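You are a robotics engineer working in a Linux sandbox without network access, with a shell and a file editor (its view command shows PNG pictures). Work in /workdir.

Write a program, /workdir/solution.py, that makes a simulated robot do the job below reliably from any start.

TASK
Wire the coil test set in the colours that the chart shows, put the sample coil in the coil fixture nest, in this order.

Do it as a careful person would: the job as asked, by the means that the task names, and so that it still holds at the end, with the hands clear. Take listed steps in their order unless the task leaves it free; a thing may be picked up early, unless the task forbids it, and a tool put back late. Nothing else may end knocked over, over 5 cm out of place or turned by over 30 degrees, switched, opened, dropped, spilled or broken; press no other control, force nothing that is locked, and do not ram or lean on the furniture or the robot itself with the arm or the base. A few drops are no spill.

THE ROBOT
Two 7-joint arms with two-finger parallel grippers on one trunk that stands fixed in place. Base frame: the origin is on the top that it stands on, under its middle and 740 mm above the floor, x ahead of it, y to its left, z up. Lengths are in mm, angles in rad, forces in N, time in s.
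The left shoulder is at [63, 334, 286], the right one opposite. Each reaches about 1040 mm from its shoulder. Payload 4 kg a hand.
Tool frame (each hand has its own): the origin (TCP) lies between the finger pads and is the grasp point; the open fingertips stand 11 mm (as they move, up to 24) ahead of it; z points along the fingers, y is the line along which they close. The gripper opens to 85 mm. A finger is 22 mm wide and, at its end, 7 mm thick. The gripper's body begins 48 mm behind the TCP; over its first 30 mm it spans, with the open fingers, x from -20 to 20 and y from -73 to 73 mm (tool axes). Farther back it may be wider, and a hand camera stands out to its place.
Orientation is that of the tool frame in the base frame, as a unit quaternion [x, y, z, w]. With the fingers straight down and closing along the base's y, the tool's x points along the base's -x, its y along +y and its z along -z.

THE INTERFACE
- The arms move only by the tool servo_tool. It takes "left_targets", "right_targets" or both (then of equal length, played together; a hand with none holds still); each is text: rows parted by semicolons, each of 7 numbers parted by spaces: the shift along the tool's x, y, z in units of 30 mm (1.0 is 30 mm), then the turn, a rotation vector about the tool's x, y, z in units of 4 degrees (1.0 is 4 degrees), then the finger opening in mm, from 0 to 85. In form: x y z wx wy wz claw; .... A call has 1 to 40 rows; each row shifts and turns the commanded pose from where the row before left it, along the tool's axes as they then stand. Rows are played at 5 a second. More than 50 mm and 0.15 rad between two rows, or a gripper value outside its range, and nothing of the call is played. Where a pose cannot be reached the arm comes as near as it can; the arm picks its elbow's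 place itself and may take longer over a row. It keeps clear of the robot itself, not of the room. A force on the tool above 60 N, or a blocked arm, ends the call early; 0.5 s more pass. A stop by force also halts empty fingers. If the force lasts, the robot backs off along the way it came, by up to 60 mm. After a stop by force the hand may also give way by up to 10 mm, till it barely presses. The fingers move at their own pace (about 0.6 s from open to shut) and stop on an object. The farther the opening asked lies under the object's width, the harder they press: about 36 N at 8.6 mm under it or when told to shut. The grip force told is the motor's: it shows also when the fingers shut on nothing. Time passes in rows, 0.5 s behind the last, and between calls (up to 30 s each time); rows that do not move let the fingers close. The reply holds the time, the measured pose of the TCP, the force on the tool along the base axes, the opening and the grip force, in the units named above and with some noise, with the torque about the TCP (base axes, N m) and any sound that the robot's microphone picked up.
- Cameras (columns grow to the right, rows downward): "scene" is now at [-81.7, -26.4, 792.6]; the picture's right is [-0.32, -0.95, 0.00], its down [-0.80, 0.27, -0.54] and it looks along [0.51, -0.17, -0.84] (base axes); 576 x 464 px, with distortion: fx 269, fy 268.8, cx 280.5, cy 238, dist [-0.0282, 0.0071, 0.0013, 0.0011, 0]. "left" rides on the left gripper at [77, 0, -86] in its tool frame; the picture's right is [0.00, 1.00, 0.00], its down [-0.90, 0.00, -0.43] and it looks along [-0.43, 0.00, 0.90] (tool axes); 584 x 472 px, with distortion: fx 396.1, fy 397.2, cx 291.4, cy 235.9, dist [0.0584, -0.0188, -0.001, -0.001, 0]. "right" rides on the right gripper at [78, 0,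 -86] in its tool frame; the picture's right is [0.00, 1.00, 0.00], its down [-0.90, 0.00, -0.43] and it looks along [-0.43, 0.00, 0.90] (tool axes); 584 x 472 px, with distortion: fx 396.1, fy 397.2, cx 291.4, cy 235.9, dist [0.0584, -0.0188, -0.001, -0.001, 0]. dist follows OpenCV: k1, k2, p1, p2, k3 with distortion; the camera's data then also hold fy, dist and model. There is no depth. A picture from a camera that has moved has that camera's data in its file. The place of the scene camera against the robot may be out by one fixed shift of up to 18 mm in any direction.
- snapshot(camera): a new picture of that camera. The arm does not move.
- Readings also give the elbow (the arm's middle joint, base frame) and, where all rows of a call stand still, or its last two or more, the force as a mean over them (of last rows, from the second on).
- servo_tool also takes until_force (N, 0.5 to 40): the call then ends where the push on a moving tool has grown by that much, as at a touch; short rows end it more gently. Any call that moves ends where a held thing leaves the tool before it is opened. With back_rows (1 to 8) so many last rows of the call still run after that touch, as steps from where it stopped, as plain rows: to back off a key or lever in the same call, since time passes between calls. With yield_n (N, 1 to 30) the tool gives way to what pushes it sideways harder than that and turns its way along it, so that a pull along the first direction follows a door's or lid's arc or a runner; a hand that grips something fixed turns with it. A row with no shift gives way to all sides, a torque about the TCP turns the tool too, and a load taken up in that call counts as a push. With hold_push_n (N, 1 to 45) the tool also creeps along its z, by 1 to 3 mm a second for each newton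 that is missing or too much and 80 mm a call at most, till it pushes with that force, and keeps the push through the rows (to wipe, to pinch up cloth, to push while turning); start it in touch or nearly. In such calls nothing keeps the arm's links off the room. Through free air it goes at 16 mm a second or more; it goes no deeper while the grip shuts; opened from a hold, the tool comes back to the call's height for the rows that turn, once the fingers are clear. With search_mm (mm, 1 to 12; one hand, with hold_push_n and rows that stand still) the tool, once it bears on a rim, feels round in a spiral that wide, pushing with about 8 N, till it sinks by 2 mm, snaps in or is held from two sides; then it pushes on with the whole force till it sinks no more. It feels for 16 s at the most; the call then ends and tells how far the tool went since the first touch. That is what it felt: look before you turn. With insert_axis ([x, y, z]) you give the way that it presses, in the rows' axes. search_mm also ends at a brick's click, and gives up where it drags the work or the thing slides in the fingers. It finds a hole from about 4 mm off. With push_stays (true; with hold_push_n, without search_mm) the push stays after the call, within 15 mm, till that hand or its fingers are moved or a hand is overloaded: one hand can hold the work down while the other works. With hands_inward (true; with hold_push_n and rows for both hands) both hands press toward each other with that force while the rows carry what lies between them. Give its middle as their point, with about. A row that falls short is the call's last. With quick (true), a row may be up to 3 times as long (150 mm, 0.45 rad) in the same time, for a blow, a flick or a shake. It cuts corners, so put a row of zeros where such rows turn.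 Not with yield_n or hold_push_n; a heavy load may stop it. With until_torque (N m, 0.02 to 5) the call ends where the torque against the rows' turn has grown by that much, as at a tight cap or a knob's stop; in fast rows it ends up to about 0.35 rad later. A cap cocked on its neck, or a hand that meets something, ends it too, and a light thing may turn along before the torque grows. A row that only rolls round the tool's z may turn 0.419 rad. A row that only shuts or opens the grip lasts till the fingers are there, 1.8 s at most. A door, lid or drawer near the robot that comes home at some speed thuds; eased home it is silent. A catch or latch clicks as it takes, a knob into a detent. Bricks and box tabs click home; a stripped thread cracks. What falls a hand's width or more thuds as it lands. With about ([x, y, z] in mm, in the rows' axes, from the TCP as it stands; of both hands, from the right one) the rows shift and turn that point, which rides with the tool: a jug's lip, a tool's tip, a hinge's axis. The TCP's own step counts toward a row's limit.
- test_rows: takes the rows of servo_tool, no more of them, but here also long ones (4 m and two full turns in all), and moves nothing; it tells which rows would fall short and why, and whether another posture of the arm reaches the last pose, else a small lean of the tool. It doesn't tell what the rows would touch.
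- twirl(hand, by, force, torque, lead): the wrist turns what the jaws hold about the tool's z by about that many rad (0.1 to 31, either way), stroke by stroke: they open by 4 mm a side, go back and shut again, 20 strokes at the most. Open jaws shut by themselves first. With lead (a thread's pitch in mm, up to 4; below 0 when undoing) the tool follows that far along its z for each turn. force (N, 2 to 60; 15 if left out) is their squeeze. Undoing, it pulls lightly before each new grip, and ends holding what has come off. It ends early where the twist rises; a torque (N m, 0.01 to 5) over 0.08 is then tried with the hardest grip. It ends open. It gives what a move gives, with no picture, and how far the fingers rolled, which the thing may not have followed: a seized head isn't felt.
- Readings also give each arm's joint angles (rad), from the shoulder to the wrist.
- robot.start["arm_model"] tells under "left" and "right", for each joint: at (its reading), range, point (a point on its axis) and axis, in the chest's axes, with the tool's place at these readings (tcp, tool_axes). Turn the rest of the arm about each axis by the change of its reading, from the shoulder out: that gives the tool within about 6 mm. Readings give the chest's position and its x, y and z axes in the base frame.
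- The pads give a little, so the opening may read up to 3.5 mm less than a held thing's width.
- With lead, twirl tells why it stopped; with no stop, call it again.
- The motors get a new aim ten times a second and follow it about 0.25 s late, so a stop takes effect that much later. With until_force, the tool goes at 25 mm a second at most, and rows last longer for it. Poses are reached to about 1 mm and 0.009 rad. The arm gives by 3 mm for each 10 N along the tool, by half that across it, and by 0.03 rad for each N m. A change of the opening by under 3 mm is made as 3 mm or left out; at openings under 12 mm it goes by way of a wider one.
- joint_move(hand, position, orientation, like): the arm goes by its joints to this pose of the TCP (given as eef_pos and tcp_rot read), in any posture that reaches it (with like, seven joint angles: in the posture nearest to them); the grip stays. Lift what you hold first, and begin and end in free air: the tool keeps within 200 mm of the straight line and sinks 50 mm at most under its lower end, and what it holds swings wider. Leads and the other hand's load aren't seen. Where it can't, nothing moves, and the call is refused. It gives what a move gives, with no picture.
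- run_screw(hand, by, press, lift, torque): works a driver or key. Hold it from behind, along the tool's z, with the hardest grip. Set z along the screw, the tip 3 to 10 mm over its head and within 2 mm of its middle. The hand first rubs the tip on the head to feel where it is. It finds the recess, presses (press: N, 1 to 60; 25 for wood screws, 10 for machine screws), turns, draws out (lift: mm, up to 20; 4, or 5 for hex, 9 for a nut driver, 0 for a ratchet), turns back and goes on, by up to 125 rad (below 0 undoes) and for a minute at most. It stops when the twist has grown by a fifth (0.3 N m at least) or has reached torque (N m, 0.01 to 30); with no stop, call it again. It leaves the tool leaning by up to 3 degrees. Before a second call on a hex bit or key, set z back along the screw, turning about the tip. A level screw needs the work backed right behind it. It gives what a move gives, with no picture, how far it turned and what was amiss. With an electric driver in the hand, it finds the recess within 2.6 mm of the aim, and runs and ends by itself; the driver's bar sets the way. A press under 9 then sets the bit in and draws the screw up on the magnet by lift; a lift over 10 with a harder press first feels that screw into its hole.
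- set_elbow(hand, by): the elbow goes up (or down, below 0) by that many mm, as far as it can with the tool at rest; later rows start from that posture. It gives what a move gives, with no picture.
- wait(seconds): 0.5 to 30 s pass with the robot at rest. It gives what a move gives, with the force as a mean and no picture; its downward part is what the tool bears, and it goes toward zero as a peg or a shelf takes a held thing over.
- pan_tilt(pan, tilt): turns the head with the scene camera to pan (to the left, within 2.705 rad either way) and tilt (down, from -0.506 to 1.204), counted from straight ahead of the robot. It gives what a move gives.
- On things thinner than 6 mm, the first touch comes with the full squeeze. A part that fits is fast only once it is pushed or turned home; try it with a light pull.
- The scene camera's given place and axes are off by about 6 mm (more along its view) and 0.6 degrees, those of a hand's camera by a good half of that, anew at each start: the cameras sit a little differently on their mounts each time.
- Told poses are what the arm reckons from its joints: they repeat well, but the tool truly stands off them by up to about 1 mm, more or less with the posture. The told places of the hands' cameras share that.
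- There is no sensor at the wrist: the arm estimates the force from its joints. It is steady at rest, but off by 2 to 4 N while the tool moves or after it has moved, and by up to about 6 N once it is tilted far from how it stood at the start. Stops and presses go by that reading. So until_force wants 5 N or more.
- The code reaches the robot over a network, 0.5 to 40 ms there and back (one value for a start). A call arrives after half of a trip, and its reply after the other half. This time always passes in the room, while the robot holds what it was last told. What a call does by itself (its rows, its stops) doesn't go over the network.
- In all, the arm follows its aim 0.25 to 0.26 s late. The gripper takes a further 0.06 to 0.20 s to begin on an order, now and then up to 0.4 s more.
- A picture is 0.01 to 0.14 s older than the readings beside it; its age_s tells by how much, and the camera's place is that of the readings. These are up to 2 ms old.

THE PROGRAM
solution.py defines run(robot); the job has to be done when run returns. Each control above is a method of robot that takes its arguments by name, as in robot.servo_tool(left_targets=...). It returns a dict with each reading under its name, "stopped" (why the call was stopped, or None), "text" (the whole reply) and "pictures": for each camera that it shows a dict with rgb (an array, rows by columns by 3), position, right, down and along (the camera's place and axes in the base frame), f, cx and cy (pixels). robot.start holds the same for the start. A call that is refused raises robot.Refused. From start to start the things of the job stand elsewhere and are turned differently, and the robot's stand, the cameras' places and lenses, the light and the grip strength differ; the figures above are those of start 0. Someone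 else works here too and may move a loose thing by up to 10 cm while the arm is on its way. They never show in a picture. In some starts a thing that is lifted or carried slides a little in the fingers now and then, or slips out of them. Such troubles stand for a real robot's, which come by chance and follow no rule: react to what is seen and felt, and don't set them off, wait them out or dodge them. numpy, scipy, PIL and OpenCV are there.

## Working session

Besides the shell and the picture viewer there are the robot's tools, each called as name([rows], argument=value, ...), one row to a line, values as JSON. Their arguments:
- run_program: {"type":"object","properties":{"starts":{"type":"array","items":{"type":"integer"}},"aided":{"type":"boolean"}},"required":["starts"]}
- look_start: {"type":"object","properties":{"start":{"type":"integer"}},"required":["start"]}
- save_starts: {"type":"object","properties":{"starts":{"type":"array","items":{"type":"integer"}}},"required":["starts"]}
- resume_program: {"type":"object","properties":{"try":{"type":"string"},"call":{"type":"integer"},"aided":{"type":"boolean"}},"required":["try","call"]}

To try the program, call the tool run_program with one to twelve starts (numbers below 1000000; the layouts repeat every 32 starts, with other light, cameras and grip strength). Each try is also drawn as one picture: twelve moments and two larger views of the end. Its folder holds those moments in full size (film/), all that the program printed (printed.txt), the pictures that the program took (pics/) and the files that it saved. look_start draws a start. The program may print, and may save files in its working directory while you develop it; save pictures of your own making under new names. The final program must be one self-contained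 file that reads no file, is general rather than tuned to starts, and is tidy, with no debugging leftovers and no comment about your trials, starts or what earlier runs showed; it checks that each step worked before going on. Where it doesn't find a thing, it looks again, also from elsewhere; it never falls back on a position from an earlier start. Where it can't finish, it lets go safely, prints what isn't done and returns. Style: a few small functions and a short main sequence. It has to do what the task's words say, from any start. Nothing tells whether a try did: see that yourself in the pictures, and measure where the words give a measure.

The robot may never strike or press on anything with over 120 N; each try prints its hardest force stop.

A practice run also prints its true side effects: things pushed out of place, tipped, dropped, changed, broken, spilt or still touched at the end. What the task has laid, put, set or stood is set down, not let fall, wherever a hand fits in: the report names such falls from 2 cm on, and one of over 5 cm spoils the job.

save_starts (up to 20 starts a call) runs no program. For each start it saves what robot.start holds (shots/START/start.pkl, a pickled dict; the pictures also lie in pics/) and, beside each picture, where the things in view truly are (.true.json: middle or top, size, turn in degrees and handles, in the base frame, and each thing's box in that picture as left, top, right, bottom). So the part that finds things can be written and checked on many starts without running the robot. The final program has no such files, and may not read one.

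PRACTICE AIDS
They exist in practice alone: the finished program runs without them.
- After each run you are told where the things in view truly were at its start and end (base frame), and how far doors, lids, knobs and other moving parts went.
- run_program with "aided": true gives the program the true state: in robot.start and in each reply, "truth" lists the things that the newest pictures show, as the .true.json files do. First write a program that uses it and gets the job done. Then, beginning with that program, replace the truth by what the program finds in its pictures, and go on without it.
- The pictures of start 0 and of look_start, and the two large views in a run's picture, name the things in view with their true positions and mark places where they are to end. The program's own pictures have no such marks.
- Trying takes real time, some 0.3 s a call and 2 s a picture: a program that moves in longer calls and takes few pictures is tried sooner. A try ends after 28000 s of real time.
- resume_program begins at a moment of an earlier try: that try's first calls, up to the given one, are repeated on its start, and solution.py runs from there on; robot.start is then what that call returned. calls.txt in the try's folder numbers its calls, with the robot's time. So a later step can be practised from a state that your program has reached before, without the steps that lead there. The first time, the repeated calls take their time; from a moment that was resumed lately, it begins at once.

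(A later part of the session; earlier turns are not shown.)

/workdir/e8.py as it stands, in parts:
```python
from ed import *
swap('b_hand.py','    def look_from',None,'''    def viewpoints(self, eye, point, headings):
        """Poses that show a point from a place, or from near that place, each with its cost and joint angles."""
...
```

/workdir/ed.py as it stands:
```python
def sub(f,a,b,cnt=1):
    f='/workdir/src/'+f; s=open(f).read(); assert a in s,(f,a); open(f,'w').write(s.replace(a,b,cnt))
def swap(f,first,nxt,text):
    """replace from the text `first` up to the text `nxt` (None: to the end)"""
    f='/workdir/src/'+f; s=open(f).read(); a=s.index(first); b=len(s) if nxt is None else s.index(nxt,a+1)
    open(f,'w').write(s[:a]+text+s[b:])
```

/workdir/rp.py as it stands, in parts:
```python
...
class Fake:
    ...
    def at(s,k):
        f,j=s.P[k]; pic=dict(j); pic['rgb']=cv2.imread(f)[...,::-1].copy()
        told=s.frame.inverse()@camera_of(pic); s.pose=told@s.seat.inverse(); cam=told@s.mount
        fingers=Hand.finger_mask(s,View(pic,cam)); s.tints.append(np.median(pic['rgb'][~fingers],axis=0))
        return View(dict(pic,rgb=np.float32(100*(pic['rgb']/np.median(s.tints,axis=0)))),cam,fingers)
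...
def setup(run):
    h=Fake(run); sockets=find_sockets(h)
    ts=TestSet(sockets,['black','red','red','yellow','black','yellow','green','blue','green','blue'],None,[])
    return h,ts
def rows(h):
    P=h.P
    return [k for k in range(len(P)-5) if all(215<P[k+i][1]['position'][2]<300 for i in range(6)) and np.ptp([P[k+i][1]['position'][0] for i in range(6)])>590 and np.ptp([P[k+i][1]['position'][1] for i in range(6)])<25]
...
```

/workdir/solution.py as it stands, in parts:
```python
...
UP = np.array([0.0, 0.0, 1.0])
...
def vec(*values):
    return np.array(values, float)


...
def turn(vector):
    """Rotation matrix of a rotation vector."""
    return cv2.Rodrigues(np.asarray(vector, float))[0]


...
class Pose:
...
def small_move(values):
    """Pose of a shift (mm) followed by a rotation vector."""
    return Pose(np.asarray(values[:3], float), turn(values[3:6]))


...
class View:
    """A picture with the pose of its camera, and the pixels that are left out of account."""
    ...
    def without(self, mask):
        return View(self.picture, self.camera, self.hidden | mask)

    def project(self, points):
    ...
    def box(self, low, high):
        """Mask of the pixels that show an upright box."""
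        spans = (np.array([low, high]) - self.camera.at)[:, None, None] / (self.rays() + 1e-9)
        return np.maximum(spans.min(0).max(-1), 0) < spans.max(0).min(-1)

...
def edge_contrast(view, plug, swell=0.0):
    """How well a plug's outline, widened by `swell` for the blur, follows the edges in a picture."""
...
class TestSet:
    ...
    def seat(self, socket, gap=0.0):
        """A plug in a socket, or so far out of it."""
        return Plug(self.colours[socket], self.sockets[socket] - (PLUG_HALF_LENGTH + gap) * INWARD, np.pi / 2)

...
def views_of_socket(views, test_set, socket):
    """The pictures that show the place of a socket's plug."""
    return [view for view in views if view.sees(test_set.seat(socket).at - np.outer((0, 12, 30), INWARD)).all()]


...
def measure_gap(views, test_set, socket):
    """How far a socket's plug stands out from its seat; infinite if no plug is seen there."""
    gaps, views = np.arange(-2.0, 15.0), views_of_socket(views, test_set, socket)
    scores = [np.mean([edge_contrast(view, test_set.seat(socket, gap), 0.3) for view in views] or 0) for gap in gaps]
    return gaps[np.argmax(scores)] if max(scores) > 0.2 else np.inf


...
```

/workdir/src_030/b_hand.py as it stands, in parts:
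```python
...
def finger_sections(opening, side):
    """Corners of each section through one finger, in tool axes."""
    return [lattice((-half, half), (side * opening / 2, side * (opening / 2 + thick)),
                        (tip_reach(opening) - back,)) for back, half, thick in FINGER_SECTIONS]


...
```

```bash
cd /workdir; cat rp2.py; echo ------; cat rp3.py; echo -----; cat row.py; ls runs | sed 's/_start.*//' | sort | uniq -c
```

```text
from rp import *
import solution
orig=solution.fit_sockets
def spy(hand,sightings,places):
    out=orig(hand,sightings,places); global LAST; LAST=(sightings,out); return out
solution.fit_sockets=spy
for n in sys.argv[1:]:
    h,ts=setup('runs/030_start'+n); sightings,(row,sockets,miss)=LAST
    print(n,'miss',round(miss,2),len(sightings),len(sockets),sockets[:,0])
    last=None; line=''
    for cam,pic,i,px in sightings:
        r=View(pic,cam@h.mount).project(row(sockets[i]))-px
        if pic is not last: print(line); line='  %s:'%np.round(cam.at); last=pic
        line+=' %d(%.1f,%.1f)'%(sockets[i,0],*r)
    print(line)
h=Fake('runs/030_start1004')
ims=[np.uint8(np.clip(1.3*h.at(k).rgb,0,255))[...,::-1] for k in (0,1,4,5,7,8)]
cv2.imwrite('v/a.png',np.vstack([np.hstack(ims[:3]),np.hstack(ims[3:])]))
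------
from rp import *
def scores(view,face,top=62,rows=128):
    grid = Grid((view.camera.at[0] - 320, face, top), (0.5, 0, 0), (0, 0, -0.5), 1280, rows)
    radius = np.hypot(*(np.indices((49, 49)) - 24)) / 2
    pattern = np.clip(2 * (radius - 8.75), 0, 1) + 0.8 * np.clip(1.3 - 2 * np.abs(radius - 2.85), 0, 1)
    im=view.sample(view.rgb.max(-1), grid.points())
    score = cv2.matchTemplate(im,cv2.GaussianBlur(pattern.astype(np.float32), (0, 0), 1), cv2.TM_CCOEFF_NORMED)
    return ' '.join('%d,%d:%.2f'%(*grid.point(r+24,c+24)[[0,2]],score[r,c]) for r,c in np.argwhere((score==cv2.dilate(score,disc(31)))&(score>0.65)))
if __name__=='__main__':
  for run in sorted(glob.glob('runs/030_start*')): print(run[14:],Fake(run).frame.at,end='; ')
  h=Fake('runs/030_start1004'); print()
  for k in range(11):
    v=h.at(k); print(k,scores(v,0,100,260)); print('      ',scores(v,-100.6-h.frame.at[1],100,260))
-----
import sys,glob,json,importlib.util
sys.path.insert(0,'.')
from final_030 import *
def load(run):
    out=[]
    for f in sorted(glob.glob(run+'/pics/*.png'),key=lambda f:int(f.split('/')[-1].split('_')[0])):
        if 'scene' in f or '/000_' in f: continue
        j=json.load(open(f[:-4]+'.json')); out.append((f,j))
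    return out
def view(f,j):
    pic=dict(j); pic['rgb']=cv2.imread(f); return View(pic,camera_of(pic))
if __name__=='__main__':
  ims=[]
  for run in sorted(glob.glob('runs/%s_start*'%sys.argv[1])):
    P=load(run); side=np.sign(np.median([j['position'][1] for f,j in P]))
    idx=[k for k in range(len(P)-5) if all(215<P[k+i][1]['position'][2]<300 for i in range(6)) and np.ptp([P[k+i][1]['position'][0] for i in range(6)])>500 and np.ptp([P[k+i][1]['position'][1] for i in range(6)])<70]
    k=idx[-1]; vs=[view(*P[k+i]) for i in range(6)]
    y0=np.median([v.camera.at[1] for v in vs])
    g=Grid((100,y0-side*75,30),(0.5,0,0),(0,side*0.5,0),1600,150); pts=g.points()
    near=np.argmin([np.abs(pts[...,0]-v.camera.at[0]) for v in vs],0)
    im=np.zeros(g.shape+(3,),np.float32)
    for i,v in enumerate(vs): im[near==i]=(v.sample(v.rgb,pts)*130/np.median(v.rgb))[near==i]
    im=np.uint8(np.clip(im,0,255)); cv2.putText(im,'%s pic %d of %d'%(run[14:],k,len(P)),(3,145),0,.5,(255,255,255)); ims.append(im)
  cv2.imwrite('v/a.png',np.vstack(ims))
      1 003
      1 004
      1 005
      1 006
      1 007
      3 008
      2 009
      6 010
      3 011
      1 012
      1 013
      6 014
     12 015
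      1 016
     12 017
     12 018
      1 019
      3 020
      3 021
     12 022
      6 023
     12 024
     12 029
     12 030
```

```bash
cd /workdir; cat > rp6.py <<'E'
from rp import *
import solution
from multiprocessing import Pool
cv2.setNumThreads(1)
def make_fit(sig,zc):
    def fit_sockets(hand, sightings, places):
        def unpack(values):
            row = Pose(vec(0, values[6], 0), turn(UP * values[7]))
            return row, np.column_stack([values[9:], np.zeros(len(places)), np.full(len(places), values[8])])
        def misses(values):
            row, sockets = unpack(values)
            seen = [View(picture, camera @ small_move(values)).project(row(sockets[index])) - pixel
                    for camera, picture, index, pixel in sightings]
            return np.concatenate([*seen, values[:3] / 30, values[3:6] / 0.03, values[6:8] / (100, 0.2),[(values[8]-zc)/sig]])
        start = np.r_[np.zeros(6), np.mean(places, 0)[1], 0.0, np.mean(places, 0)[2], np.array(places)[:, 0]]
        fit = least_squares(misses, start, loss="soft_l1", f_scale=0.5, x_scale="jac")
        hand.mount = small_move(fit.x)
        return (*unpack(fit.x), np.median(np.abs(fit.fun)))
    return fit_sockets
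def gap2(views, test_set, socket):
    gaps, views = np.arange(-2.0, 15.0), views_of_socket(views, test_set, socket)
    def fit(view,gap):
        p=test_set.seat(socket,gap)
        return max(edge_contrast(view,replace(p,at=p.at+(dx,0,0)),0.3) for dx in (-2,-1,0,1,2))
    scores = [np.mean([fit(view,gap) for view in views] or 0) for gap in gaps]
    return gaps[np.argmax(scores)] if max(scores) > 0.2 else np.inf, max(scores)
def one(a):
    run,sig,zc=a
    solution.fit_sockets=make_fit(sig,zc)
    h,ts=setup(run); ks=rows(h)
    b=h.frame(ts.sockets); y=np.abs(b[:,1]); ey=y-100; x=np.sort(b[:,0]); ref=vec(155,205,315,365,461,507,553,599,695,745)
    if b[0,0]>b[-1,0]: x=np.sort(1000-b[:,0])
    ex=x-ref
    out='%s sig %.1f z %.1f ex %.1f %.1f ey %.1f %.1f mount %s'%(run[5:],sig,ts.sockets[0,2],ex[0],ex[-1],ey[0],ey[-1],h.mount.at)
    for k in ks[:1]:
        vs=[h.at(k+i) for i in range(6)]; vs=[v.without(v.box(*ts.cases)) for v in vs]
        g=[gap2(vs,ts,s) for s in range(10)]
        out+='\n      old %s\n      new %s %.2f'%(' '.join('%3.0f'%measure_gap(vs,ts,s) for s in range(10)),' '.join('%3.0f'%x[0] for x in g),min(x[1] for x in g))
    return out
if __name__=='__main__':
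    runs=sorted(glob.glob('runs/030_start*'))
    for o in Pool(4).map(one,[(r,s,30.5) for r in runs for s in (100,0.1)]): print(o)
E
timeout 570 python3 rp6.py
```

```text
030_start1000 sig 100.0 z 30.8 ex 0.2 -0.1 ey 0.2 0.5 mount [ 1.2 -0.2  0.5]
      old   0   0   0   1   0   0  -1   0   1   0
      new   0   0   0   1   0   0  -1   0   1   0 0.50
030_start1000 sig 0.1 z 30.5 ex 0.0 -0.1 ey 0.1 0.5 mount [ 1.2 -0.3  0.7]
      old   0   0   0   1   0   1   0   0   1   0
      new   0   0   0   1   0   1   0   0   1   0 0.50
030_start1001 sig 100.0 z 31.5 ex -0.1 -0.4 ey -0.5 -0.8 mount [ 0.8 -0.8  4.5]
      old   0   0   0   0   0   0  -1   0   0   0
      new   0   0   0   1   0   0  -1   0   0   0 0.48
030_start1001 sig 0.1 z 30.5 ex -0.4 -0.4 ey -0.5 -0.6 mount [ 0.8 -1.4  5. ]
      old   1   1   0   1   0   1   0   0   0   0
      new   0   1   1   1   0   1   0   0   0   0 0.47
030_start1002 sig 100.0 z 30.6 ex 0.3 0.4 ey -0.2 -0.2 mount [-0.7  0.8  4.8]
      old   0   0   0   0   0   0   0   0   0   0
      new   0   0   0   0   0   0   0   0   0   0 0.50
030_start1002 sig 0.1 z 30.5 ex 0.3 0.3 ey -0.2 -0.2 mount [-0.7  0.8  4.9]
      old   0   0   0   0   0   0   0   0   0   0
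      new   0   0   0   0   0   0   0   0   0   0 0.50
030_start1003 sig 100.0 z 30.5 ex -0.1 -0.2 ey 0.3 -0.1 mount [-2.7  3.  -5.4]
      old   0   0   0   0   0   0   0   0   0   0
      new   0   0   0   0   0   0   0   0   0   0 0.45
030_start1003 sig 0.1 z 30.5 ex -0.1 -0.2 ey 0.3 -0.1 mount [-2.7  3.  -5.4]
      old   0   0   0   0   0   0   0   0   0   0
      new   0   0   0   0   0   0   0   0   0   0 0.45
030_start1004 sig 100.0 z 32.8 ex 0.2 -1.2 ey 0.0 0.6 mount [-1.5  1.1  2.5]
      old  10 inf   4 inf   4  -1  -1  -1   0   0
      new  -1  -1  -1   0   0   0  -1   0   0   1 0.46
030_start1004 sig 0.1 z 30.5 ex -1.0 -1.1 ey -0.1 0.8 mount [-1.6 -0.2  3.6]
      old   0   5   1   9   1   1   0   1   0   1
      new   1   1   1   1   1   1   0   1   0   1 0.53
030_start1005 sig 100.0 z 29.9 ex 0.6 0.5 ey 0.1 -0.1 mount [-2.9  1.   3.5]
      old   0   0   0   0   0   0   0   1   0   0
      new   0   0   0   0   0   0   0   1   0   0 0.49
030_start1005 sig 0.1 z 30.5 ex 0.8 0.5 ey 0.0 -0.1 mount [-2.9  1.3  3.3]
      old  -1   0   0   0   0   0   0   1  -1   0
      new   0   0   0   0   0   0   0   1  -1   0 0.49
030_start1006 sig 100.0 z 30.4 ex -0.2 0.0 ey 0.1 0.2 mount [-0.9  1.2 -2.8]
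      old   0   0   0   1   0   1   0   0   0   0
      new   0   0   0   1   0   1   0   0   0   0 0.51
030_start1006 sig 0.1 z 30.5 ex -0.1 0.0 ey 0.1 0.2 mount [-0.9  1.3 -2.8]
      old   0   0   0   1   0   0   0   0   0   0
      new   0   0   0   0   0   0   0   0   0   0 0.51
030_start1007 sig 100.0 z 30.2 ex -0.6 -0.1 ey 0.1 0.4 mount [0.1 0.9 3.3]
      old   0   0   1   1   0   1   0   0  -1   0
      new   0   0   1   1   0   1   0   0  -1   0 0.44
030_start1007 sig 0.1 z 30.5 ex -0.5 -0.1 ey 0.0 0.3 mount [0.1 1.1 3.2]
      old   0   0   1   0   0   1   0   0   0   0
      new   0   0   1   0   0   1   0   0   0   0 0.44
030_start1008 sig 100.0 z 30.7 ex 0.5 0.5 ey -0.1 -0.7 mount [0.8 6.1 3.9]
      old  -1   0   0   0   0   0   0   0   0   0
      new  -1   0   0   0   0   0   0   0   0   0 0.49
030_start1008 sig 0.1 z 30.5 ex 0.4 0.5 ey -0.2 -0.7 mount [0.8 6.  4. ]
      old   0   0   0   0   0   0   0   0   0   0
      new   0   0   0   0   0   1   0   0   0   0 0.50
030_start1009 sig 100.0 z 30.9 ex -0.4 -0.6 ey -0.1 0.0 mount [-3.1  0.7 -3.6]
      old   0   0   0   0   0   0   0   0  -1   0
      new   0   0   0   0   0   0   0   0  -1   0 0.44
030_start1009 sig 0.1 z 30.5 ex -0.6 -0.6 ey -0.1 0.1 mount [-3.2  0.6 -3.4]
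      old   0   0   0   0   0   0   0   0  -1   0
      new   0   0   0   0   0   0   0   0  -1   0 0.45
030_start1010 sig 100.0 z 31.0 ex 0.7 0.2 ey -0.3 -0.0 mount [-1.4 -0.1  0.9]
      old   0   0   1   1   0   1   0   0  -1   0
      new   0   0   1   0   0   1   0   0  -1   0 0.47
030_start1010 sig 0.1 z 30.5 ex 0.4 0.2 ey -0.3 0.1 mount [-1.4 -0.4  1.1]
      old   0   0   1   1   0   1   0   0   0   0
      new   0   0   1   1   0   1   0   0   0   0 0.47
030_start1011 sig 100.0 z 30.5 ex -0.2 -0.3 ey -0.2 0.6 mount [ 2.  -0.8  2.4]
      old   0   0   0   0   0   0  -1   0  -1   0
      new   0   0   0   0   0   0  -1   0  -1   0 0.51
030_start1011 sig 0.1 z 30.5 ex -0.3 -0.3 ey -0.2 0.6 mount [ 2.  -0.8  2.4]
      old   0   0   0   0   0   0  -1   0  -1   0
      new   0   0   0   0   0   0  -1   0  -1   0 0.51
```

```bash
cd /workdir; cat ed.py; grep -n "def measure_gap" -A8 src/*.py; cat > rp7.py <<'E'
from rp6 import *
def one(run):
    h,ts=setup(run); out=[]
    for ks in ((4,),(4,5,6),(10,),(11,12,13)):
        try:
            vs=[h.at(k) for k in ks]; vs=[v.without(v.box(*ts.cases)) for v in vs]
            out.append(' '.join('%.2f'%gap2(vs,ts,s)[1] for s in range(10) if views_of_socket(vs,ts,s)))
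        except Exception as e: out.append(repr(e))
    return run[5:]+' '+' | '.join(out)
if __name__=='__main__':
    for o in Pool(4).map(one,sorted(glob.glob('runs/030_start*'))): print(o)
E
timeout 570 python3 rp7.py
```

```text
def sub(f,a,b,cnt=1):
    f='/workdir/src/'+f; s=open(f).read(); assert a in s,(f,a); open(f,'w').write(s.replace(a,b,cnt))
def swap(f,first,nxt,text):
    """replace from the text `first` up to the text `nxt` (None: to the end)"""
    f='/workdir/src/'+f; s=open(f).read(); a=s.index(first); b=len(s) if nxt is None else s.index(nxt,a+1)
    open(f,'w').write(s[:a]+text+s[b:])
src/e_survey.py:97:def measure_gap(views, test_set, socket):
src/e_survey.py-98-    """How far a socket's plug stands out from its seat; infinite if no plug is seen there."""
src/e_survey.py-99-    gaps, views = np.arange(-2.0, 15.0), views_of_socket(views, test_set, socket)
src/e_survey.py-100-    scores = [np.mean([edge_contrast(view, test_set.seat(socket, gap), 0.3) for view in views] or 0) for gap in gaps]
src/e_survey.py-101-    return gaps[np.argmax(scores)] if max(scores) > 0.2 else np.inf
src/e_survey.py-102-
src/e_survey.py-103-
src/e_survey.py-104-def cable_tops(plugged, colour, points):
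src/e_survey.py-105-    """How high a lead would reach over some points of the bench: it sinks slowly from its sockets."""
030_start1000 0.04 0.06 0.03 0.05 | 0.04 0.06 0.03 0.05 |  | -0.00 -0.01 -0.00 -0.00 0.03 0.01 0.02 0.01 -0.00 0.03
030_start1001 0.09 0.06 0.03 0.05 | 0.09 0.06 0.03 0.05 |  | 0.04 -0.00 -0.00 -0.00 0.01 0.02 0.02 -0.00 -0.00 0.00
030_start1002 0.00 0.05 0.02 0.03 | 0.00 0.02 0.02 0.05 |  | -0.00 -0.00 -0.01 0.00 0.01 0.01 0.02 0.02 -0.00 0.00
030_start1003 0.05 0.05 0.07 0.07 | 0.05 0.05 0.07 0.07 |  | -0.01 -0.00 -0.00 0.00 0.05 0.02 0.04 0.04 -0.01 0.04
030_start1004  |  |  | 0.00 -0.00 0.01 -0.00 0.03
030_start1005 0.00 0.04 0.05 0.05 | 0.04 0.04 0.03 0.05 |  | 0.00 -0.01 -0.00 0.00 0.01 0.02 0.05 -0.00 0.00 0.00
030_start1006 0.01 0.01 0.01 0.03 | 0.01 0.01 0.01 0.03 |  | 0.00 -0.00 -0.00 0.01 0.00 0.02 0.02 0.02 0.00 0.00
030_start1007 0.10 0.04 0.07 0.09 | 0.10 0.04 0.07 0.09 |  | 0.03 -0.00 -0.01 -0.00 0.04 0.02 0.05 0.04 -0.01 0.00
030_start1008 0.03 0.06 0.01 0.12 | 0.03 0.06 0.01 0.12 |  | -0.00 -0.00 -0.01 0.01 0.01 0.01 0.01 0.04 -0.01 0.08
030_start1009 0.02 0.05 0.03 0.05 | 0.02 0.05 0.03 0.05 |  | -0.00 -0.00 -0.01 0.00 0.03 0.04 0.01 0.01 -0.00 -0.00
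030_start1010 0.02 0.05 0.00 0.03 | -0.01 0.02 0.02 0.00 0.01 -0.00 -0.01 |  | 0.02 -0.00 -0.01 -0.00 0.01 0.01 0.01 0.01 -0.00 0.00
030_start1011 0.11 0.04 0.05 0.07 | -0.00 0.00 0.04 0.02 0.02 0.01 |  | 0.03 -0.00 0.00 0.00 0.05 0.01 0.02 0.03 0.00 -0.00
```

```bash
cd /workdir; python3 - <<'E'
from ed import *
swap('e_survey.py','def measure_gap','def cable_tops','''def measure_gap(views, test_set, socket):
    """How far a socket's plug stands out from its seat; infinite if no plug is seen there."""
    def fit(view, plug):
        return max(edge_contrast(view, replace(plug, at=plug.at + (aside, 0, 0)), 0.3) for aside in range(-2, 3))
    gaps, views = np.arange(-2.0, 15.0), views_of_socket(views, test_set, socket)
    scores = [np.mean([fit(view, test_set.seat(socket, gap)) for view in views] or 0) for gap in gaps]
    return gaps[np.argmax(scores)] if max(scores) > 0.22 else np.inf


''')
sub('b_hand.py','''(side * opening / 2, side * (opening / 2 + thick)),
                        (tip_reach''','''(side * opening / 2, side * (opening / 2 + thick)),
                    (tip_reach''')
E
./build.sh dev/log.py dev/run.py; timeout 500 python3 rp.py | grep -v '^10' ; cat final.py; python3 final.py && python3 undef.py; diff final_030.py solution.py; cp solution.py final_031.py; cp -r src src_031
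```

```text
     72 [0.0, 0.0, 0.0, 1.0, 0.0, 0.0, -1.0, 0.0, 1.0, 0.0]
     110 [0.0, 0.0, 0.0, 1.0, 0.0, 0.0, -1.0, 0.0, 0.0, 0.0]
     77 [0.0, 0.0, 0.0, 0.0, 0.0, 0.0, 0.0, 0.0, 0.0, 0.0]
     95 [0.0, 0.0, 0.0, 0.0, 0.0, 0.0, 0.0, 0.0, 0.0, 0.0]
     83 [-1.0, -1.0, -1.0, 0.0, 0.0, 0.0, -1.0, 0.0, 0.0, 1.0]
     108 [-1.0, -1.0, -1.0, 0.0, 0.0, 0.0, -1.0, 0.0, 0.0, 0.0]
     64 [0.0, 0.0, 0.0, 0.0, 0.0, 0.0, 0.0, 1.0, 0.0, 0.0]
     69 [0.0, 0.0, 0.0, 1.0, 0.0, 1.0, 0.0, 0.0, 0.0, 0.0]
     90 [0.0, 0.0, 1.0, 1.0, 0.0, 1.0, 0.0, 0.0, -1.0, 0.0]
     93 [-1.0, 0.0, 0.0, 0.0, 0.0, 0.0, 0.0, 0.0, 0.0, 0.0]
     71 [0.0, 0.0, 0.0, 0.0, 0.0, 0.0, 0.0, 0.0, -1.0, 0.0]
     101 [0.0, 0.0, 1.0, 0.0, 0.0, 1.0, 0.0, 0.0, -1.0, 0.0]
     78 [0.0, 0.0, 0.0, 0.0, 0.0, 0.0, -1.0, 0.0, -1.0, 0.0]
"""Builds the clean solution.py from src/ (without logging)."""
import glob,re,py_compile
text=''.join(open(f).read() for f in sorted(glob.glob('src/*.py')))
out=[l for l in text.split('\n') if not re.match(r'\s*(say|tag)\(',l) and not l.rstrip().endswith('# dev')]
open('solution.py','w').write('\n'.join(out))
py_compile.compile('solution.py',doraise=True)
print(len(out),'lines; longest',max(map(len,out)))
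1818 lines; longest 120
unused ['run']
288c288
<                         (tip_reach(opening) - back,)) for back, half, thick in FINGER_SECTIONS]
---
>                     (tip_reach(opening) - back,)) for back, half, thick in FINGER_SECTIONS]
515c515
< SOCKET_COUNT = 10
---
> SOCKET_COUNT, SOCKET_HEIGHT = 10, 30.0
558,559c558,559
<     """Pixels of the sockets (dark discs round a metal ring) on an upright plane near y = face."""
<     grid = Grid((view.camera.at[0] - 320, face, 62), (0.5, 0, 0), (0, 0, -0.5), 1280, 128)
---
>     """The places of the sockets (dark discs round a metal ring) that a picture shows near the plane y = face."""
>     grid = Grid((view.camera.at[0] - 320, face, SOCKET_HEIGHT + 50), (0.5, 0, 0), (0, 0, -0.5), 1280, 200)
570c570,571
<             found.append(point)
---
>             ray = point - view.camera.at
>             found.append(point + ray * (SOCKET_HEIGHT - point[2]) / ray[2])
983a985,986
>     def fit(view, plug):
>         return max(edge_contrast(view, replace(plug, at=plug.at + (aside, 0, 0)), 0.3) for aside in range(-2, 3))
985,986c988,989
<     scores = [np.mean([edge_contrast(view, test_set.seat(socket, gap), 0.3) for view in views] or 0) for gap in gaps]
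<     return gaps[np.argmax(scores)] if max(scores) > 0.2 else np.inf
---
>     scores = [np.mean([fit(view, test_set.seat(socket, gap)) for view in views] or 0) for gap in gaps]
>     return gaps[np.argmax(scores)] if max(scores) > 0.22 else np.inf
```

run_program(starts=[1012,1013,1014,1015,1016,1017,1018,1019,1020,1021,1022,1023], aided=false)

```text
start 1012: the program ran to its end; ended at 1232 s after 383 calls; force stops 0; side effects: kelvin yellow lead a on the floor; kelvin yellow lead b on the floor; picture: runs/031_start1012/film.png
truly, at the start (base frame, mm): red lead middle [576.0, -238.0, 3.0]; red plug middle [321.0, -161.0, 7.0], turned 77.0 degrees; red plug middle [834.0, -297.0, 7.0], turned -91.0 degrees; black lead middle [380.0, -237.0, 2.0]; black plug middle [116.0, -253.0, 7.0], turned 92.0 degrees; black plug middle [642.0, -208.0, 7.0], turned -95.0 degrees; yellow lead middle [493.0, -307.0, 2.0]; yellow plug middle [226.0, -308.0, 7.0], turned 90.0 degrees; yellow plug middle [760.0, -306.0, 7.0], turned -90.0 degrees; green lead middle [494.0, -269.0, 3.0]; green plug middle [227.0, -260.0, 7.0], turned 89.0 degrees; blue lead middle [512.0, -198.0, 2.0]; blue plug middle [246.0, -212.0, 7.0], turned 91.0 degrees; blue plug middle [779.0, -184.0, 7.0], turned -87.0 degrees; sample coil middle [855.0, -91.0, 21.0], turned 33.0 degrees; coil fixture nest top [530.0, -95.0, 62.0], turned 0.0 degrees
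truly, at the end (base frame, mm): red lead middle [269.0, -302.0, 11.0]; red plug middle [205.0, -163.0, 30.0], turned 0.0 degrees; red plug middle [315.0, -164.0, 30.0], turned 0.0 degrees; black lead middle [381.0, -253.0, 2.0]; black plug middle [114.0, -253.0, 7.0], turned 91.0 degrees; black plug middle [642.0, -219.0, 7.0], turned -66.0 degrees; yellow lead middle [804.0, -437.0, -721.0]; yellow plug middle [687.0, -488.0, -733.0], turned 120.0 degrees; green lead middle [628.0, -302.0, 11.0]; green plug middle [553.0, -163.0, 30.0], turned 0.0 degrees; green plug middle [695.0, -163.0, 30.0], turned 0.0 degrees; blue lead middle [668.0, -302.0, 12.0]; blue plug middle [745.0, -163.0, 30.0], turned 0.0 degrees; blue plug middle [599.0, -163.0, 30.0], turned 0.0 degrees; sample coil middle [855.0, -91.0, 21.0], turned 33.0 degrees; coil fixture nest top [530.0, -95.0, 62.0], turned 0.0 degrees
Not done: the test set isn't wired and the coil isn't in its nest (4 plugs aren't in their sockets).

start 1013: the program ran to its end; ended at 1915 s after 579 calls; force stops 0; side effects: none; picture: runs/031_start1013/film.png
truly, at the start (base frame, mm): red lead middle [455.0, -380.0, 2.0]; red plug middle [188.0, -384.0, 7.0], turned 91.0 degrees; red plug middle [722.0, -376.0, 7.0], turned -89.0 degrees; black lead middle [474.0, -342.0, 3.0]; black plug middle [210.0, -331.0, 7.0], turned 92.0 degrees; black plug middle [738.0, -324.0, 7.0], turned -84.0 degrees; yellow lead middle [471.0, -298.0, 2.0]; yellow plug middle [207.0, -300.0, 7.0], turned 79.0 degrees; yellow plug middle [735.0, -301.0, 7.0], turned -95.0 degrees; green lead middle [550.0, -324.0, 3.0]; green plug middle [286.0, -283.0, 7.0], turned 83.0 degrees; green plug middle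 [814.0, -363.0, 7.0], turned -99.0 degrees; blue lead middle [449.0, -238.0, 2.0]; blue plug middle [182.0, -234.0, 7.0], turned 89.0 degrees; blue plug middle [716.0, -244.0, 7.0], turned -91.0 degrees; sample coil middle [826.0, -152.0, 21.0], turned -162.0 degrees
truly, at the end (base frame, mm): red lead middle [306.0, -231.0, 10.0]; red plug middle [315.0, -163.0, 30.0], turned -156.0 degrees; red plug middle [205.0, -163.0, 30.0], turned 179.0 degrees; black lead middle [311.0, -285.0, 14.0]; black plug middle [155.0, -163.0, 30.0], turned 0.0 degrees; black plug middle [461.0, -163.0, 30.0], turned 59.0 degrees; yellow lead middle [474.0, -283.0, 18.0]; yellow plug middle [365.0, -163.0, 30.0], turned -2.0 degrees; yellow plug middle [507.0, -163.0, 30.0], turned -23.0 degrees; green lead middle [625.0, -303.0, 12.0]; green plug middle [553.0, -163.0, 30.0], turned -17.0 degrees; green plug middle [695.0, -163.0, 30.0], turned 0.0 degrees; blue lead middle [663.0, -302.0, 11.0]; blue plug middle [745.0, -163.0, 30.0], turned 0.0 degrees; sample coil middle [530.0, -94.0, 83.0], turned -179.0 degrees; coil fixture nest top [530.0, -95.0, 62.0], turned 0.0 degrees
The test set is wired and the coil is in its nest.

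start 1014: the program ran to its end; ended at 1143 s after 370 calls; force stops 0; side effects: none; picture: runs/031_start1014/film.png
truly, at the start (base frame, mm): red lead middle [549.0, -320.0, 2.0]; red plug middle [282.0, -339.0, 7.0], turned 94.0 degrees; red plug middle [815.0, -301.0, 7.0], turned -86.0 degrees; black lead middle [463.0, -285.0, 2.0]; black plug middle [196.0, -291.0, 7.0], turned 91.0 degrees; black plug middle [730.0, -280.0, 7.0], turned -89.0 degrees; yellow lead middle [466.0, -248.0, 2.0]; yellow plug middle [199.0, -253.0, 7.0], turned 91.0 degrees; yellow plug middle [733.0, -244.0, 7.0], turned -89.0 degrees; green lead middle [392.0, -150.0, 2.0]; green plug middle [126.0, -159.0, 7.0], turned 92.0 degrees; green plug middle [659.0, -140.0, 7.0], turned -88.0 degrees; blue lead middle [516.0, -186.0, 2.0]; blue plug middle [249.0, -177.0, 7.0], turned 88.0 degrees; blue plug middle [783.0, -196.0, 7.0], turned -92.0 degrees; sample coil middle [859.0, -117.0, 21.0], turned -87.0 degrees
truly, at the end (base frame, mm): red lead middle [251.0, -253.0, 13.0]; red plug middle [315.0, -113.0, 31.0], turned 0.0 degrees; red plug middle [205.0, -114.0, 30.0], turned 0.0 degrees; black lead middle [304.0, -233.0, 13.0]; black plug middle [461.0, -113.0, 30.0], turned 0.0 degrees; black plug middle [155.0, -113.0, 30.0], turned 0.0 degrees; yellow lead middle [423.0, -250.0, 11.0]; yellow plug middle [507.0, -113.0, 30.0], turned 0.0 degrees; yellow plug middle [365.0, -113.0, 30.0], turned 0.0 degrees; green lead middle [619.0, -253.0, 14.0]; green plug middle [553.0, -113.0, 30.0], turned -168.0 degrees; green plug middle [695.0, -114.0, 30.0], turned 0.0 degrees; blue lead middle [664.0, -251.0, 12.0]; blue plug middle [599.0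, -113.0, 30.0], turned 0.0 degrees; blue plug middle [745.0, -113.0, 30.0], turned 0.0 degrees; sample coil middle [531.0, -46.0, 83.0], turned -89.0 degrees
The test set is wired and the coil is in its nest.

start 1015: the program ran to its end; ended at 1372 s after 424 calls; force stops 0; side effects: none; picture: runs/031_start1015/film.png
truly, at the start (base frame, mm): red lead middle [413.0, -354.0, 2.0]; red plug middle [146.0, -355.0, 7.0], turned 90.0 degrees; red plug middle [680.0, -353.0, 7.0], turned -90.0 degrees; black lead middle [432.0, -311.0, 2.0]; black plug middle [165.0, -322.0, 7.0], turned 92.0 degrees; black plug middle [699.0, -301.0, 7.0], turned -88.0 degrees; yellow lead middle [542.0, -282.0, 2.0]; yellow plug middle [275.0, -271.0, 7.0], turned 88.0 degrees; yellow plug middle [809.0, -293.0, 7.0], turned -92.0 degrees; green lead middle [426.0, -230.0, 2.0]; green plug middle [159.0, -230.0, 7.0], turned 90.0 degrees; green plug middle [693.0, -230.0, 7.0], turned -90.0 degrees; blue lead middle [475.0, -179.0, 2.0]; blue plug middle [208.0, -186.0, 7.0], turned 92.0 degrees; blue plug middle [741.0, -172.0, 7.0], turned -88.0 degrees; sample coil middle [855.0, -225.0, 21.0], turned -14.0 degrees
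truly, at the end (base frame, mm): red lead middle [268.0, -252.0, 10.0]; red plug middle [315.0, -113.0, 30.0], turned 0.0 degrees; red plug middle [205.0, -113.0, 30.0], turned 0.0 degrees; black lead middle [303.0, -233.0, 13.0]; black plug middle [155.0, -113.0, 30.0], turned 0.0 degrees; black plug middle [461.0, -113.0, 30.0], turned 0.0 degrees; yellow lead middle [430.0, -245.0, 13.0]; yellow plug middle [507.0, -113.0, 30.0], turned 180.0 degrees; yellow plug middle [365.0, -113.0, 30.0], turned 0.0 degrees; green lead middle [626.0, -253.0, 15.0]; green plug middle [553.0, -113.0, 30.0], turned 0.0 degrees; green plug middle [695.0, -113.0, 30.0], turned 0.0 degrees; blue lead middle [669.0, -251.0, 12.0]; blue plug middle [599.0, -113.0, 30.0], turned 0.0 degrees; blue plug middle [745.0, -113.0, 30.0], turned 0.0 degrees; sample coil middle [529.0, -45.0, 83.0], turned 1.0 degrees
The test set is wired and the coil is in its nest.

start 1016: the program ran to its end; ended at 1418 s after 440 calls; force stops 0; side effects: none; picture: runs/031_start1016/film.png
truly, at the start (base frame, mm): red lead middle [440.0, -342.0, 2.0]; red plug middle [173.0, -352.0, 7.0], turned 92.0 degrees; red plug middle [707.0, -332.0, 7.0], turned -88.0 degrees; black lead middle [444.0, -299.0, 2.0]; black plug middle [177.0, -297.0, 7.0], turned 90.0 degrees; black plug middle [711.0, -301.0, 7.0], turned -90.0 degrees; yellow lead middle [492.0, -260.0, 2.0]; yellow plug middle [225.0, -252.0, 7.0], turned 88.0 degrees; yellow plug middle [759.0, -268.0, 7.0], turned -92.0 degrees; green lead middle [575.0, -205.0, 2.0]; green plug middle [313.0, -154.0, 7.0], turned 79.0 degrees; green plug middle [837.0, -257.0, 7.0], turned -101.0 degrees; blue lead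 middle [464.0, -145.0, 2.0]; blue plug middle [197.0, -139.0, 7.0], turned 89.0 degrees; blue plug middle [731.0, -151.0, 7.0], turned -91.0 degrees; sample coil middle [912.0, -276.0, 21.0], turned 109.0 degrees
truly, at the end (base frame, mm): red lead middle [248.0, -253.0, 14.0]; red plug middle [205.0, -113.0, 30.0], turned 0.0 degrees; red plug middle [315.0, -113.0, 30.0], turned -150.0 degrees; black lead middle [324.0, -219.0, 7.0]; black plug middle [155.0, -113.0, 30.0], turned 0.0 degrees; black plug middle [461.0, -113.0, 30.0], turned 0.0 degrees; yellow lead middle [473.0, -174.0, 15.0]; yellow plug middle [507.0, -113.0, 30.0], turned 0.0 degrees; yellow plug middle [365.0, -113.0, 30.0], turned -12.0 degrees; green lead middle [607.0, -250.0, 14.0]; green plug middle [553.0, -113.0, 30.0], turned -28.0 degrees; blue lead middle [666.0, -252.0, 12.0]; blue plug middle [599.0, -113.0, 30.0], turned 0.0 degrees; blue plug middle [745.0, -113.0, 30.0], turned 0.0 degrees; sample coil middle [530.0, -46.0, 83.0], turned 92.0 degrees; coil fixture nest top [530.0, -45.0, 62.0], turned 0.0 degrees
The test set is wired and the coil is in its nest.

start 1017: the program ran to its end; ended at 1149 s after 379 calls; force stops 0; side effects: none; picture: runs/031_start1017/film.png
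truly, at the start (base frame, mm): red lead middle [446.0, 328.0, 3.0]; red plug middle [706.0, 286.0, 7.0], turned -103.0 degrees; red plug middle [181.0, 330.0, 7.0], turned 86.0 degrees; black lead middle [544.0, 307.0, 2.0]; black plug middle [808.0, 340.0, 7.0], turned -90.0 degrees; black plug middle [279.0, 287.0, 7.0], turned 94.0 degrees; yellow lead middle [603.0, 266.0, 2.0]; yellow plug middle [870.0, 286.0, 7.0], turned -85.0 degrees; yellow plug middle [337.0, 253.0, 7.0], turned 91.0 degrees; green lead middle [510.0, 233.0, 2.0]; green plug middle [777.0, 218.0, 7.0], turned -93.0 degrees; green plug middle [243.0, 248.0, 7.0], turned 87.0 degrees; blue lead middle [612.0, 152.0, 2.0]; blue plug middle [879.0, 147.0, 7.0], turned -91.0 degrees; blue plug middle [346.0, 158.0, 7.0], turned 89.0 degrees; sample coil middle [178.0, 274.0, 21.0], turned -173.0 degrees
truly, at the end (base frame, mm): red lead middle [743.0, 254.0, 12.0]; red plug middle [685.0, 113.0, 30.0], turned -180.0 degrees; black lead middle [686.0, 234.0, 13.0]; black plug middle [845.0, 113.0, 30.0], turned -180.0 degrees; black plug middle [539.0, 113.0, 30.0], turned 180.0 degrees; yellow lead middle [567.0, 251.0, 11.0]; yellow plug middle [635.0, 113.0, 30.0], turned 180.0 degrees; yellow plug middle [493.0, 113.0, 30.0], turned -180.0 degrees; green lead middle [377.0, 252.0, 11.0]; green plug middle [305.0, 113.0, 30.0], turned 180.0 degrees; green plug middle [447.0, 113.0, 30.0], turned 180.0 degrees; blue lead middle [358.0, 243.0, 13.0]; blue plug middle [401.0, 113.0, 30.0], turned 180.0 degrees; blue plug middle [255.0, 113.0, 30.0], turned 180.0 degrees; sample coil middle [471.0, 45.0, 83.0], turned 179.0 degrees; coil fixture nest top [470.0, 45.0, 62.0], turned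 180.0 degrees
The test set is wired and the coil is in its nest.

start 1018: the program ran to its end; ended at 1315 s after 413 calls; force stops 0; side effects: none; picture: runs/031_start1018/film.png
truly, at the start (base frame, mm): red lead middle [471.0, -332.0, 2.0]; red plug middle [204.0, -316.0, 7.0], turned 87.0 degrees; red plug middle [738.0, -348.0, 7.0], turned -93.0 degrees; black lead middle [429.0, -186.0, 6.0]; black plug middle [170.0, -183.0, 7.0], turned 10.0 degrees; black plug middle [689.0, -169.0, 7.0], turned 77.0 degrees; yellow lead middle [572.0, -288.0, 2.0]; yellow plug middle [306.0, -268.0, 7.0], turned 91.0 degrees; yellow plug middle [837.0, -320.0, 7.0], turned -97.0 degrees; green lead middle [537.0, -190.0, 3.0]; green plug middle [279.0, -254.0, 7.0], turned 101.0 degrees; green plug middle [796.0, -138.0, 7.0], turned -88.0 degrees; blue lead middle [518.0, -228.0, 5.0]; blue plug middle [289.0, -127.0, 7.0], turned 44.0 degrees; blue plug middle [732.0, -159.0, 7.0], turned -33.0 degrees; sample coil middle [880.0, -148.0, 21.0], turned 79.0 degrees
truly, at the end (base frame, mm): red lead middle [301.0, -254.0, 19.0]; red plug middle [255.0, -113.0, 30.0], turned 0.0 degrees; red plug middle [365.0, -113.0, 30.0], turned 180.0 degrees; black lead middle [353.0, -235.0, 14.0]; black plug middle [205.0, -113.0, 30.0], turned 0.0 degrees; black plug middle [511.0, -113.0, 30.0], turned 111.0 degrees; yellow lead middle [487.0, -252.0, 11.0]; yellow plug middle [557.0, -113.0, 30.0], turned 0.0 degrees; yellow plug middle [415.0, -113.0, 30.0], turned 0.0 degrees; green lead middle [674.0, -252.0, 11.0]; green plug middle [603.0, -113.0, 30.0], turned 0.0 degrees; blue lead middle [721.0, -252.0, 14.0]; blue plug middle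 [649.0, -113.0, 30.0], turned -1.0 degrees; blue plug middle [795.0, -113.0, 30.0], turned 0.0 degrees; sample coil middle [580.0, -45.0, 83.0], turned 91.0 degrees; coil fixture nest top [580.0, -45.0, 62.0], turned 0.0 degrees
The test set is wired and the coil is in its nest.

start 1019: the program ran to its end; ended at 1178 s after 394 calls; force stops 0; side effects: none; picture: runs/031_start1019/film.png
truly, at the start (base frame, mm): red lead middle [478.0, -334.0, 2.0]; red plug middle [211.0, -339.0, 7.0], turned 91.0 degrees; red plug middle [745.0, -329.0, 7.0], turned -89.0 degrees; black lead middle [530.0, -292.0, 2.0]; black plug middle [263.0, -289.0, 7.0], turned 89.0 degrees; black plug middle [797.0, -296.0, 7.0], turned -91.0 degrees; yellow lead middle [348.0, -148.0, 2.0]; yellow plug middle [81.0, -157.0, 7.0], turned 92.0 degrees; yellow plug middle [615.0, -139.0, 7.0], turned -88.0 degrees; green lead middle [550.0, -228.0, 2.0]; green plug middle [284.0, -201.0, 7.0], turned 84.0 degrees; green plug middle [815.0, -256.0, 7.0], turned -96.0 degrees; blue lead middle [434.0, -180.0, 2.0]; blue plug middle [167.0, -168.0, 7.0], turned 87.0 degrees; blue plug middle [701.0, -193.0, 7.0], turned -93.0 degrees; sample coil middle [834.0, -191.0, 21.0], turned -67.0 degrees
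truly, at the end (base frame, mm): red lead middle [248.0, -253.0, 14.0]; red plug middle [205.0, -113.0, 30.0], turned 0.0 degrees; red plug middle [315.0, -113.0, 30.0], turned -157.0 degrees; black lead middle [304.0, -234.0, 13.0]; black plug middle [461.0, -113.0, 30.0], turned 0.0 degrees; black plug middle [155.0, -113.0, 30.0], turned 0.0 degrees; yellow lead middle [437.0, -253.0, 11.0]; yellow plug middle [507.0, -113.0, 30.0], turned 0.0 degrees; yellow plug middle [365.0, -114.0, 30.0], turned 0.0 degrees; green lead middle [613.0, -251.0, 11.0]; green plug middle [553.0, -113.0, 30.0], turned 0.0 degrees; blue lead middle [659.0, -251.0, 10.0]; blue plug middle [599.0, -113.0, 30.0], turned 0.0 degrees; blue plug middle [745.0, -114.0, 30.0], turned 0.0 degrees; sample coil middle [529.0, -46.0, 83.0], turned -91.0 degrees; coil fixture nest top [530.0, -45.0, 62.0], turned 0.0 degrees
The test set is wired and the coil is in its nest.

start 1020: the program ran to its end; ended at 1223 s after 384 calls; force stops 0; side effects: none; picture: runs/031_start1020/film.png
truly, at the start (base frame, mm): red lead middle [572.0, -311.0, 2.0]; red plug middle [308.0, -344.0, 7.0], turned 96.0 degrees; red plug middle [835.0, -280.0, 7.0], turned -93.0 degrees; black lead middle [438.0, -290.0, 3.0]; black plug middle [172.0, -282.0, 7.0], turned 87.0 degrees; black plug middle [691.0, -348.0, 7.0], turned -122.0 degrees; yellow lead middle [455.0, -249.0, 2.0]; yellow plug middle [188.0, -248.0, 7.0], turned 90.0 degrees; yellow plug middle [722.0, -249.0, 7.0], turned -90.0 degrees; green lead middle [530.0, -220.0, 2.0]; green plug middle [263.0, -222.0, 7.0], turned 90.0 degrees; green plug middle [797.0, -218.0, 7.0], turned -90.0 degrees; blue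 lead middle [390.0, -163.0, 2.0]; blue plug middle [124.0, -179.0, 7.0], turned 93.0 degrees; blue plug middle [657.0, -148.0, 7.0], turned -87.0 degrees; sample coil middle [884.0, -223.0, 21.0], turned 115.0 degrees
truly, at the end (base frame, mm): red lead middle [289.0, -244.0, 11.0]; red plug middle [315.0, -113.0, 30.0], turned 178.0 degrees; red plug middle [205.0, -113.0, 30.0], turned 0.0 degrees; black lead middle [312.0, -233.0, 16.0]; black plug middle [461.0, -113.0, 30.0], turned -20.0 degrees; black plug middle [155.0, -113.0, 30.0], turned -180.0 degrees; yellow lead middle [437.0, -253.0, 12.0]; yellow plug middle [507.0, -113.0, 30.0], turned 0.0 degrees; yellow plug middle [365.0, -114.0, 30.0], turned 0.0 degrees; green lead middle [611.0, -251.0, 11.0]; green plug middle [553.0, -113.0, 30.0], turned 0.0 degrees; blue lead middle [662.0, -252.0, 12.0]; blue plug middle [599.0, -113.0, 30.0], turned 0.0 degrees; blue plug middle [745.0, -113.0, 30.0], turned 0.0 degrees; sample coil middle [530.0, -44.0, 83.0], turned 91.0 degrees; coil fixture nest top [530.0, -45.0, 62.0], turned 0.0 degrees
The test set is wired and the coil is in its nest.

start 1021: the program ran to its end; ended at 1291 s after 413 calls; force stops 0; side effects: none; picture: runs/031_start1021/film.png
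truly, at the start (base frame, mm): red lead middle [554.0, -297.0, 3.0]; red plug middle [292.0, -348.0, 7.0], turned 101.0 degrees; red plug middle [816.0, -245.0, 7.0], turned -78.0 degrees; black lead middle [515.0, -306.0, 2.0]; black plug middle [252.0, -284.0, 7.0], turned 95.0 degrees; black plug middle [776.0, -309.0, 7.0], turned -75.0 degrees; yellow lead middle [465.0, -284.0, 3.0]; yellow plug middle [207.0, -313.0, 7.0], turned 77.0 degrees; yellow plug middle [725.0, -253.0, 7.0], turned -96.0 degrees; green lead middle [456.0, -216.0, 2.0]; green plug middle [189.0, -222.0, 7.0], turned 91.0 degrees; green plug middle [723.0, -209.0, 7.0], turned -89.0 degrees; blue lead middle [488.0, -172.0, 2.0]; blue plug middle [221.0, -177.0, 7.0], turned 91.0 degrees; blue plug middle [755.0, -167.0, 7.0], turned -89.0 degrees; sample coil middle [822.0, -134.0, 21.0], turned 86.0 degrees
truly, at the end (base frame, mm): red lead middle [286.0, -242.0, 11.0]; red plug middle [315.0, -113.0, 30.0], turned 0.0 degrees; red plug middle [205.0, -113.0, 30.0], turned 0.0 degrees; black lead middle [299.0, -235.0, 14.0]; black plug middle [461.0, -113.0, 30.0], turned 0.0 degrees; black plug middle [155.0, -113.0, 30.0], turned 0.0 degrees; yellow lead middle [442.0, -252.0, 10.0]; yellow plug middle [365.0, -113.0, 30.0], turned 0.0 degrees; yellow plug middle [507.0, -113.0, 30.0], turned 0.0 degrees; green lead middle [608.0, -250.0, 12.0]; green plug middle [695.0, -113.0, 30.0], turned 0.0 degrees; green plug middle [553.0, -113.0, 30.0], turned 0.0 degrees; blue lead middle [661.0, -251.0, 11.0]; blue plug middle [599.0, -113.0, 30.0], turned 0.0 degrees; blue plug middle [745.0, -113.0, 30.0], turned 0.0 degrees; sample coil middle [530.0, -45.0, 83.0], turned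 90.0 degrees
The test set is wired and the coil is in its nest.

start 1022: the program ran to its end; ended at 1161 s after 376 calls; force stops 0; side effects: none; picture: runs/031_start1022/film.png
truly, at the start (base frame, mm): red lead middle [634.0, 199.0, 4.0]; red plug middle [891.0, 269.0, 7.0], turned -82.0 degrees; red plug middle [381.0, 112.0, 7.0], turned 111.0 degrees; black lead middle [472.0, 312.0, 2.0]; black plug middle [738.0, 301.0, 7.0], turned -92.0 degrees; black plug middle [205.0, 324.0, 7.0], turned 88.0 degrees; yellow lead middle [451.0, 146.0, 2.0]; yellow plug middle [718.0, 158.0, 7.0], turned -88.0 degrees; yellow plug middle [184.0, 135.0, 7.0], turned 92.0 degrees; green lead middle [507.0, 221.0, 3.0]; green plug middle [771.0, 202.0, 7.0], turned -105.0 degrees; green plug middle [240.0, 215.0, 7.0], turned 92.0 degrees; blue lead middle [532.0, 168.0, 2.0]; blue plug middle [798.0, 186.0, 7.0], turned -88.0 degrees; blue plug middle [266.0, 157.0, 7.0], turned 95.0 degrees; sample coil middle [175.0, 266.0, 21.0], turned -129.0 degrees
truly, at the end (base frame, mm): red lead middle [732.0, 252.0, 10.0]; red plug middle [795.0, 113.0, 30.0], turned 180.0 degrees; red plug middle [685.0, 113.0, 30.0], turned -180.0 degrees; black lead middle [696.0, 233.0, 14.0]; black plug middle [539.0, 113.0, 30.0], turned 180.0 degrees; black plug middle [845.0, 113.0, 30.0], turned -180.0 degrees; yellow lead middle [560.0, 252.0, 11.0]; yellow plug middle [635.0, 113.0, 30.0], turned 180.0 degrees; yellow plug middle [493.0, 113.0, 30.0], turned -180.0 degrees; green lead middle [380.0, 251.0, 19.0]; green plug middle [447.0, 113.0, 30.0], turned 180.0 degrees; green plug middle [305.0, 113.0, 30.0], turned -180.0 degrees;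 blue lead middle [333.0, 252.0, 13.0]; blue plug middle [401.0, 113.0, 30.0], turned 180.0 degrees; blue plug middle [255.0, 113.0, 30.0], turned 180.0 degrees; sample coil middle [471.0, 46.0, 83.0], turned -90.0 degrees
The test set is wired and the coil is in its nest.

start 1023: the program ran to its end; ended at 1150 s after 377 calls; force stops 0; side effects: none; picture: runs/031_start1023/film.png
truly, at the start (base frame, mm): red lead middle [595.0, -261.0, 4.0]; red plug middle [348.0, -177.0, 7.0], turned 81.0 degrees; red plug middle [843.0, -296.0, 7.0], turned -72.0 degrees; black lead middle [451.0, -348.0, 2.0]; black plug middle [185.0, -361.0, 7.0], turned 93.0 degrees; black plug middle [718.0, -350.0, 7.0], turned -96.0 degrees; yellow lead middle [423.0, -189.0, 2.0]; yellow plug middle [157.0, -183.0, 7.0], turned 86.0 degrees; yellow plug middle [690.0, -196.0, 7.0], turned -91.0 degrees; green lead middle [603.0, -308.0, 2.0]; green plug middle [341.0, -255.0, 7.0], turned 80.0 degrees; green plug middle [864.0, -364.0, 7.0], turned -102.0 degrees; blue lead middle [471.0, -243.0, 2.0]; blue plug middle [204.0, -251.0, 7.0], turned 92.0 degrees; blue plug middle [738.0, -236.0, 7.0], turned -89.0 degrees; sample coil middle [927.0, -120.0, 21.0], turned -137.0 degrees
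truly, at the end (base frame, mm): red lead middle [334.0, -299.0, 11.0]; red plug middle [365.0, -163.0, 30.0], turned 0.0 degrees; red plug middle [255.0, -163.0, 30.0], turned 0.0 degrees; black lead middle [354.0, -283.0, 13.0]; black plug middle [205.0, -163.0, 30.0], turned 0.0 degrees; black plug middle [511.0, -163.0, 30.0], turned 0.0 degrees; yellow lead middle [486.0, -303.0, 12.0]; yellow plug middle [557.0, -164.0, 30.0], turned 0.0 degrees; yellow plug middle [415.0, -163.0, 30.0], turned 0.0 degrees; green lead middle [666.0, -302.0, 13.0]; green plug middle [603.0, -163.0, 30.0], turned -168.0 degrees; green plug middle [745.0, -163.0, 30.0], turned 0.0 degrees; blue lead middle [717.0, -301.0, 10.0]; blue plug middle [649.0, -163.0, 30.0], turned 0.0 degrees; blue plug middle [795.0, -163.0, 30.0], turned 0.0 degrees; sample coil middle [579.0, -96.0, 83.0], turned -90.0 degrees
The test set is wired and the coil is in its nest.
```

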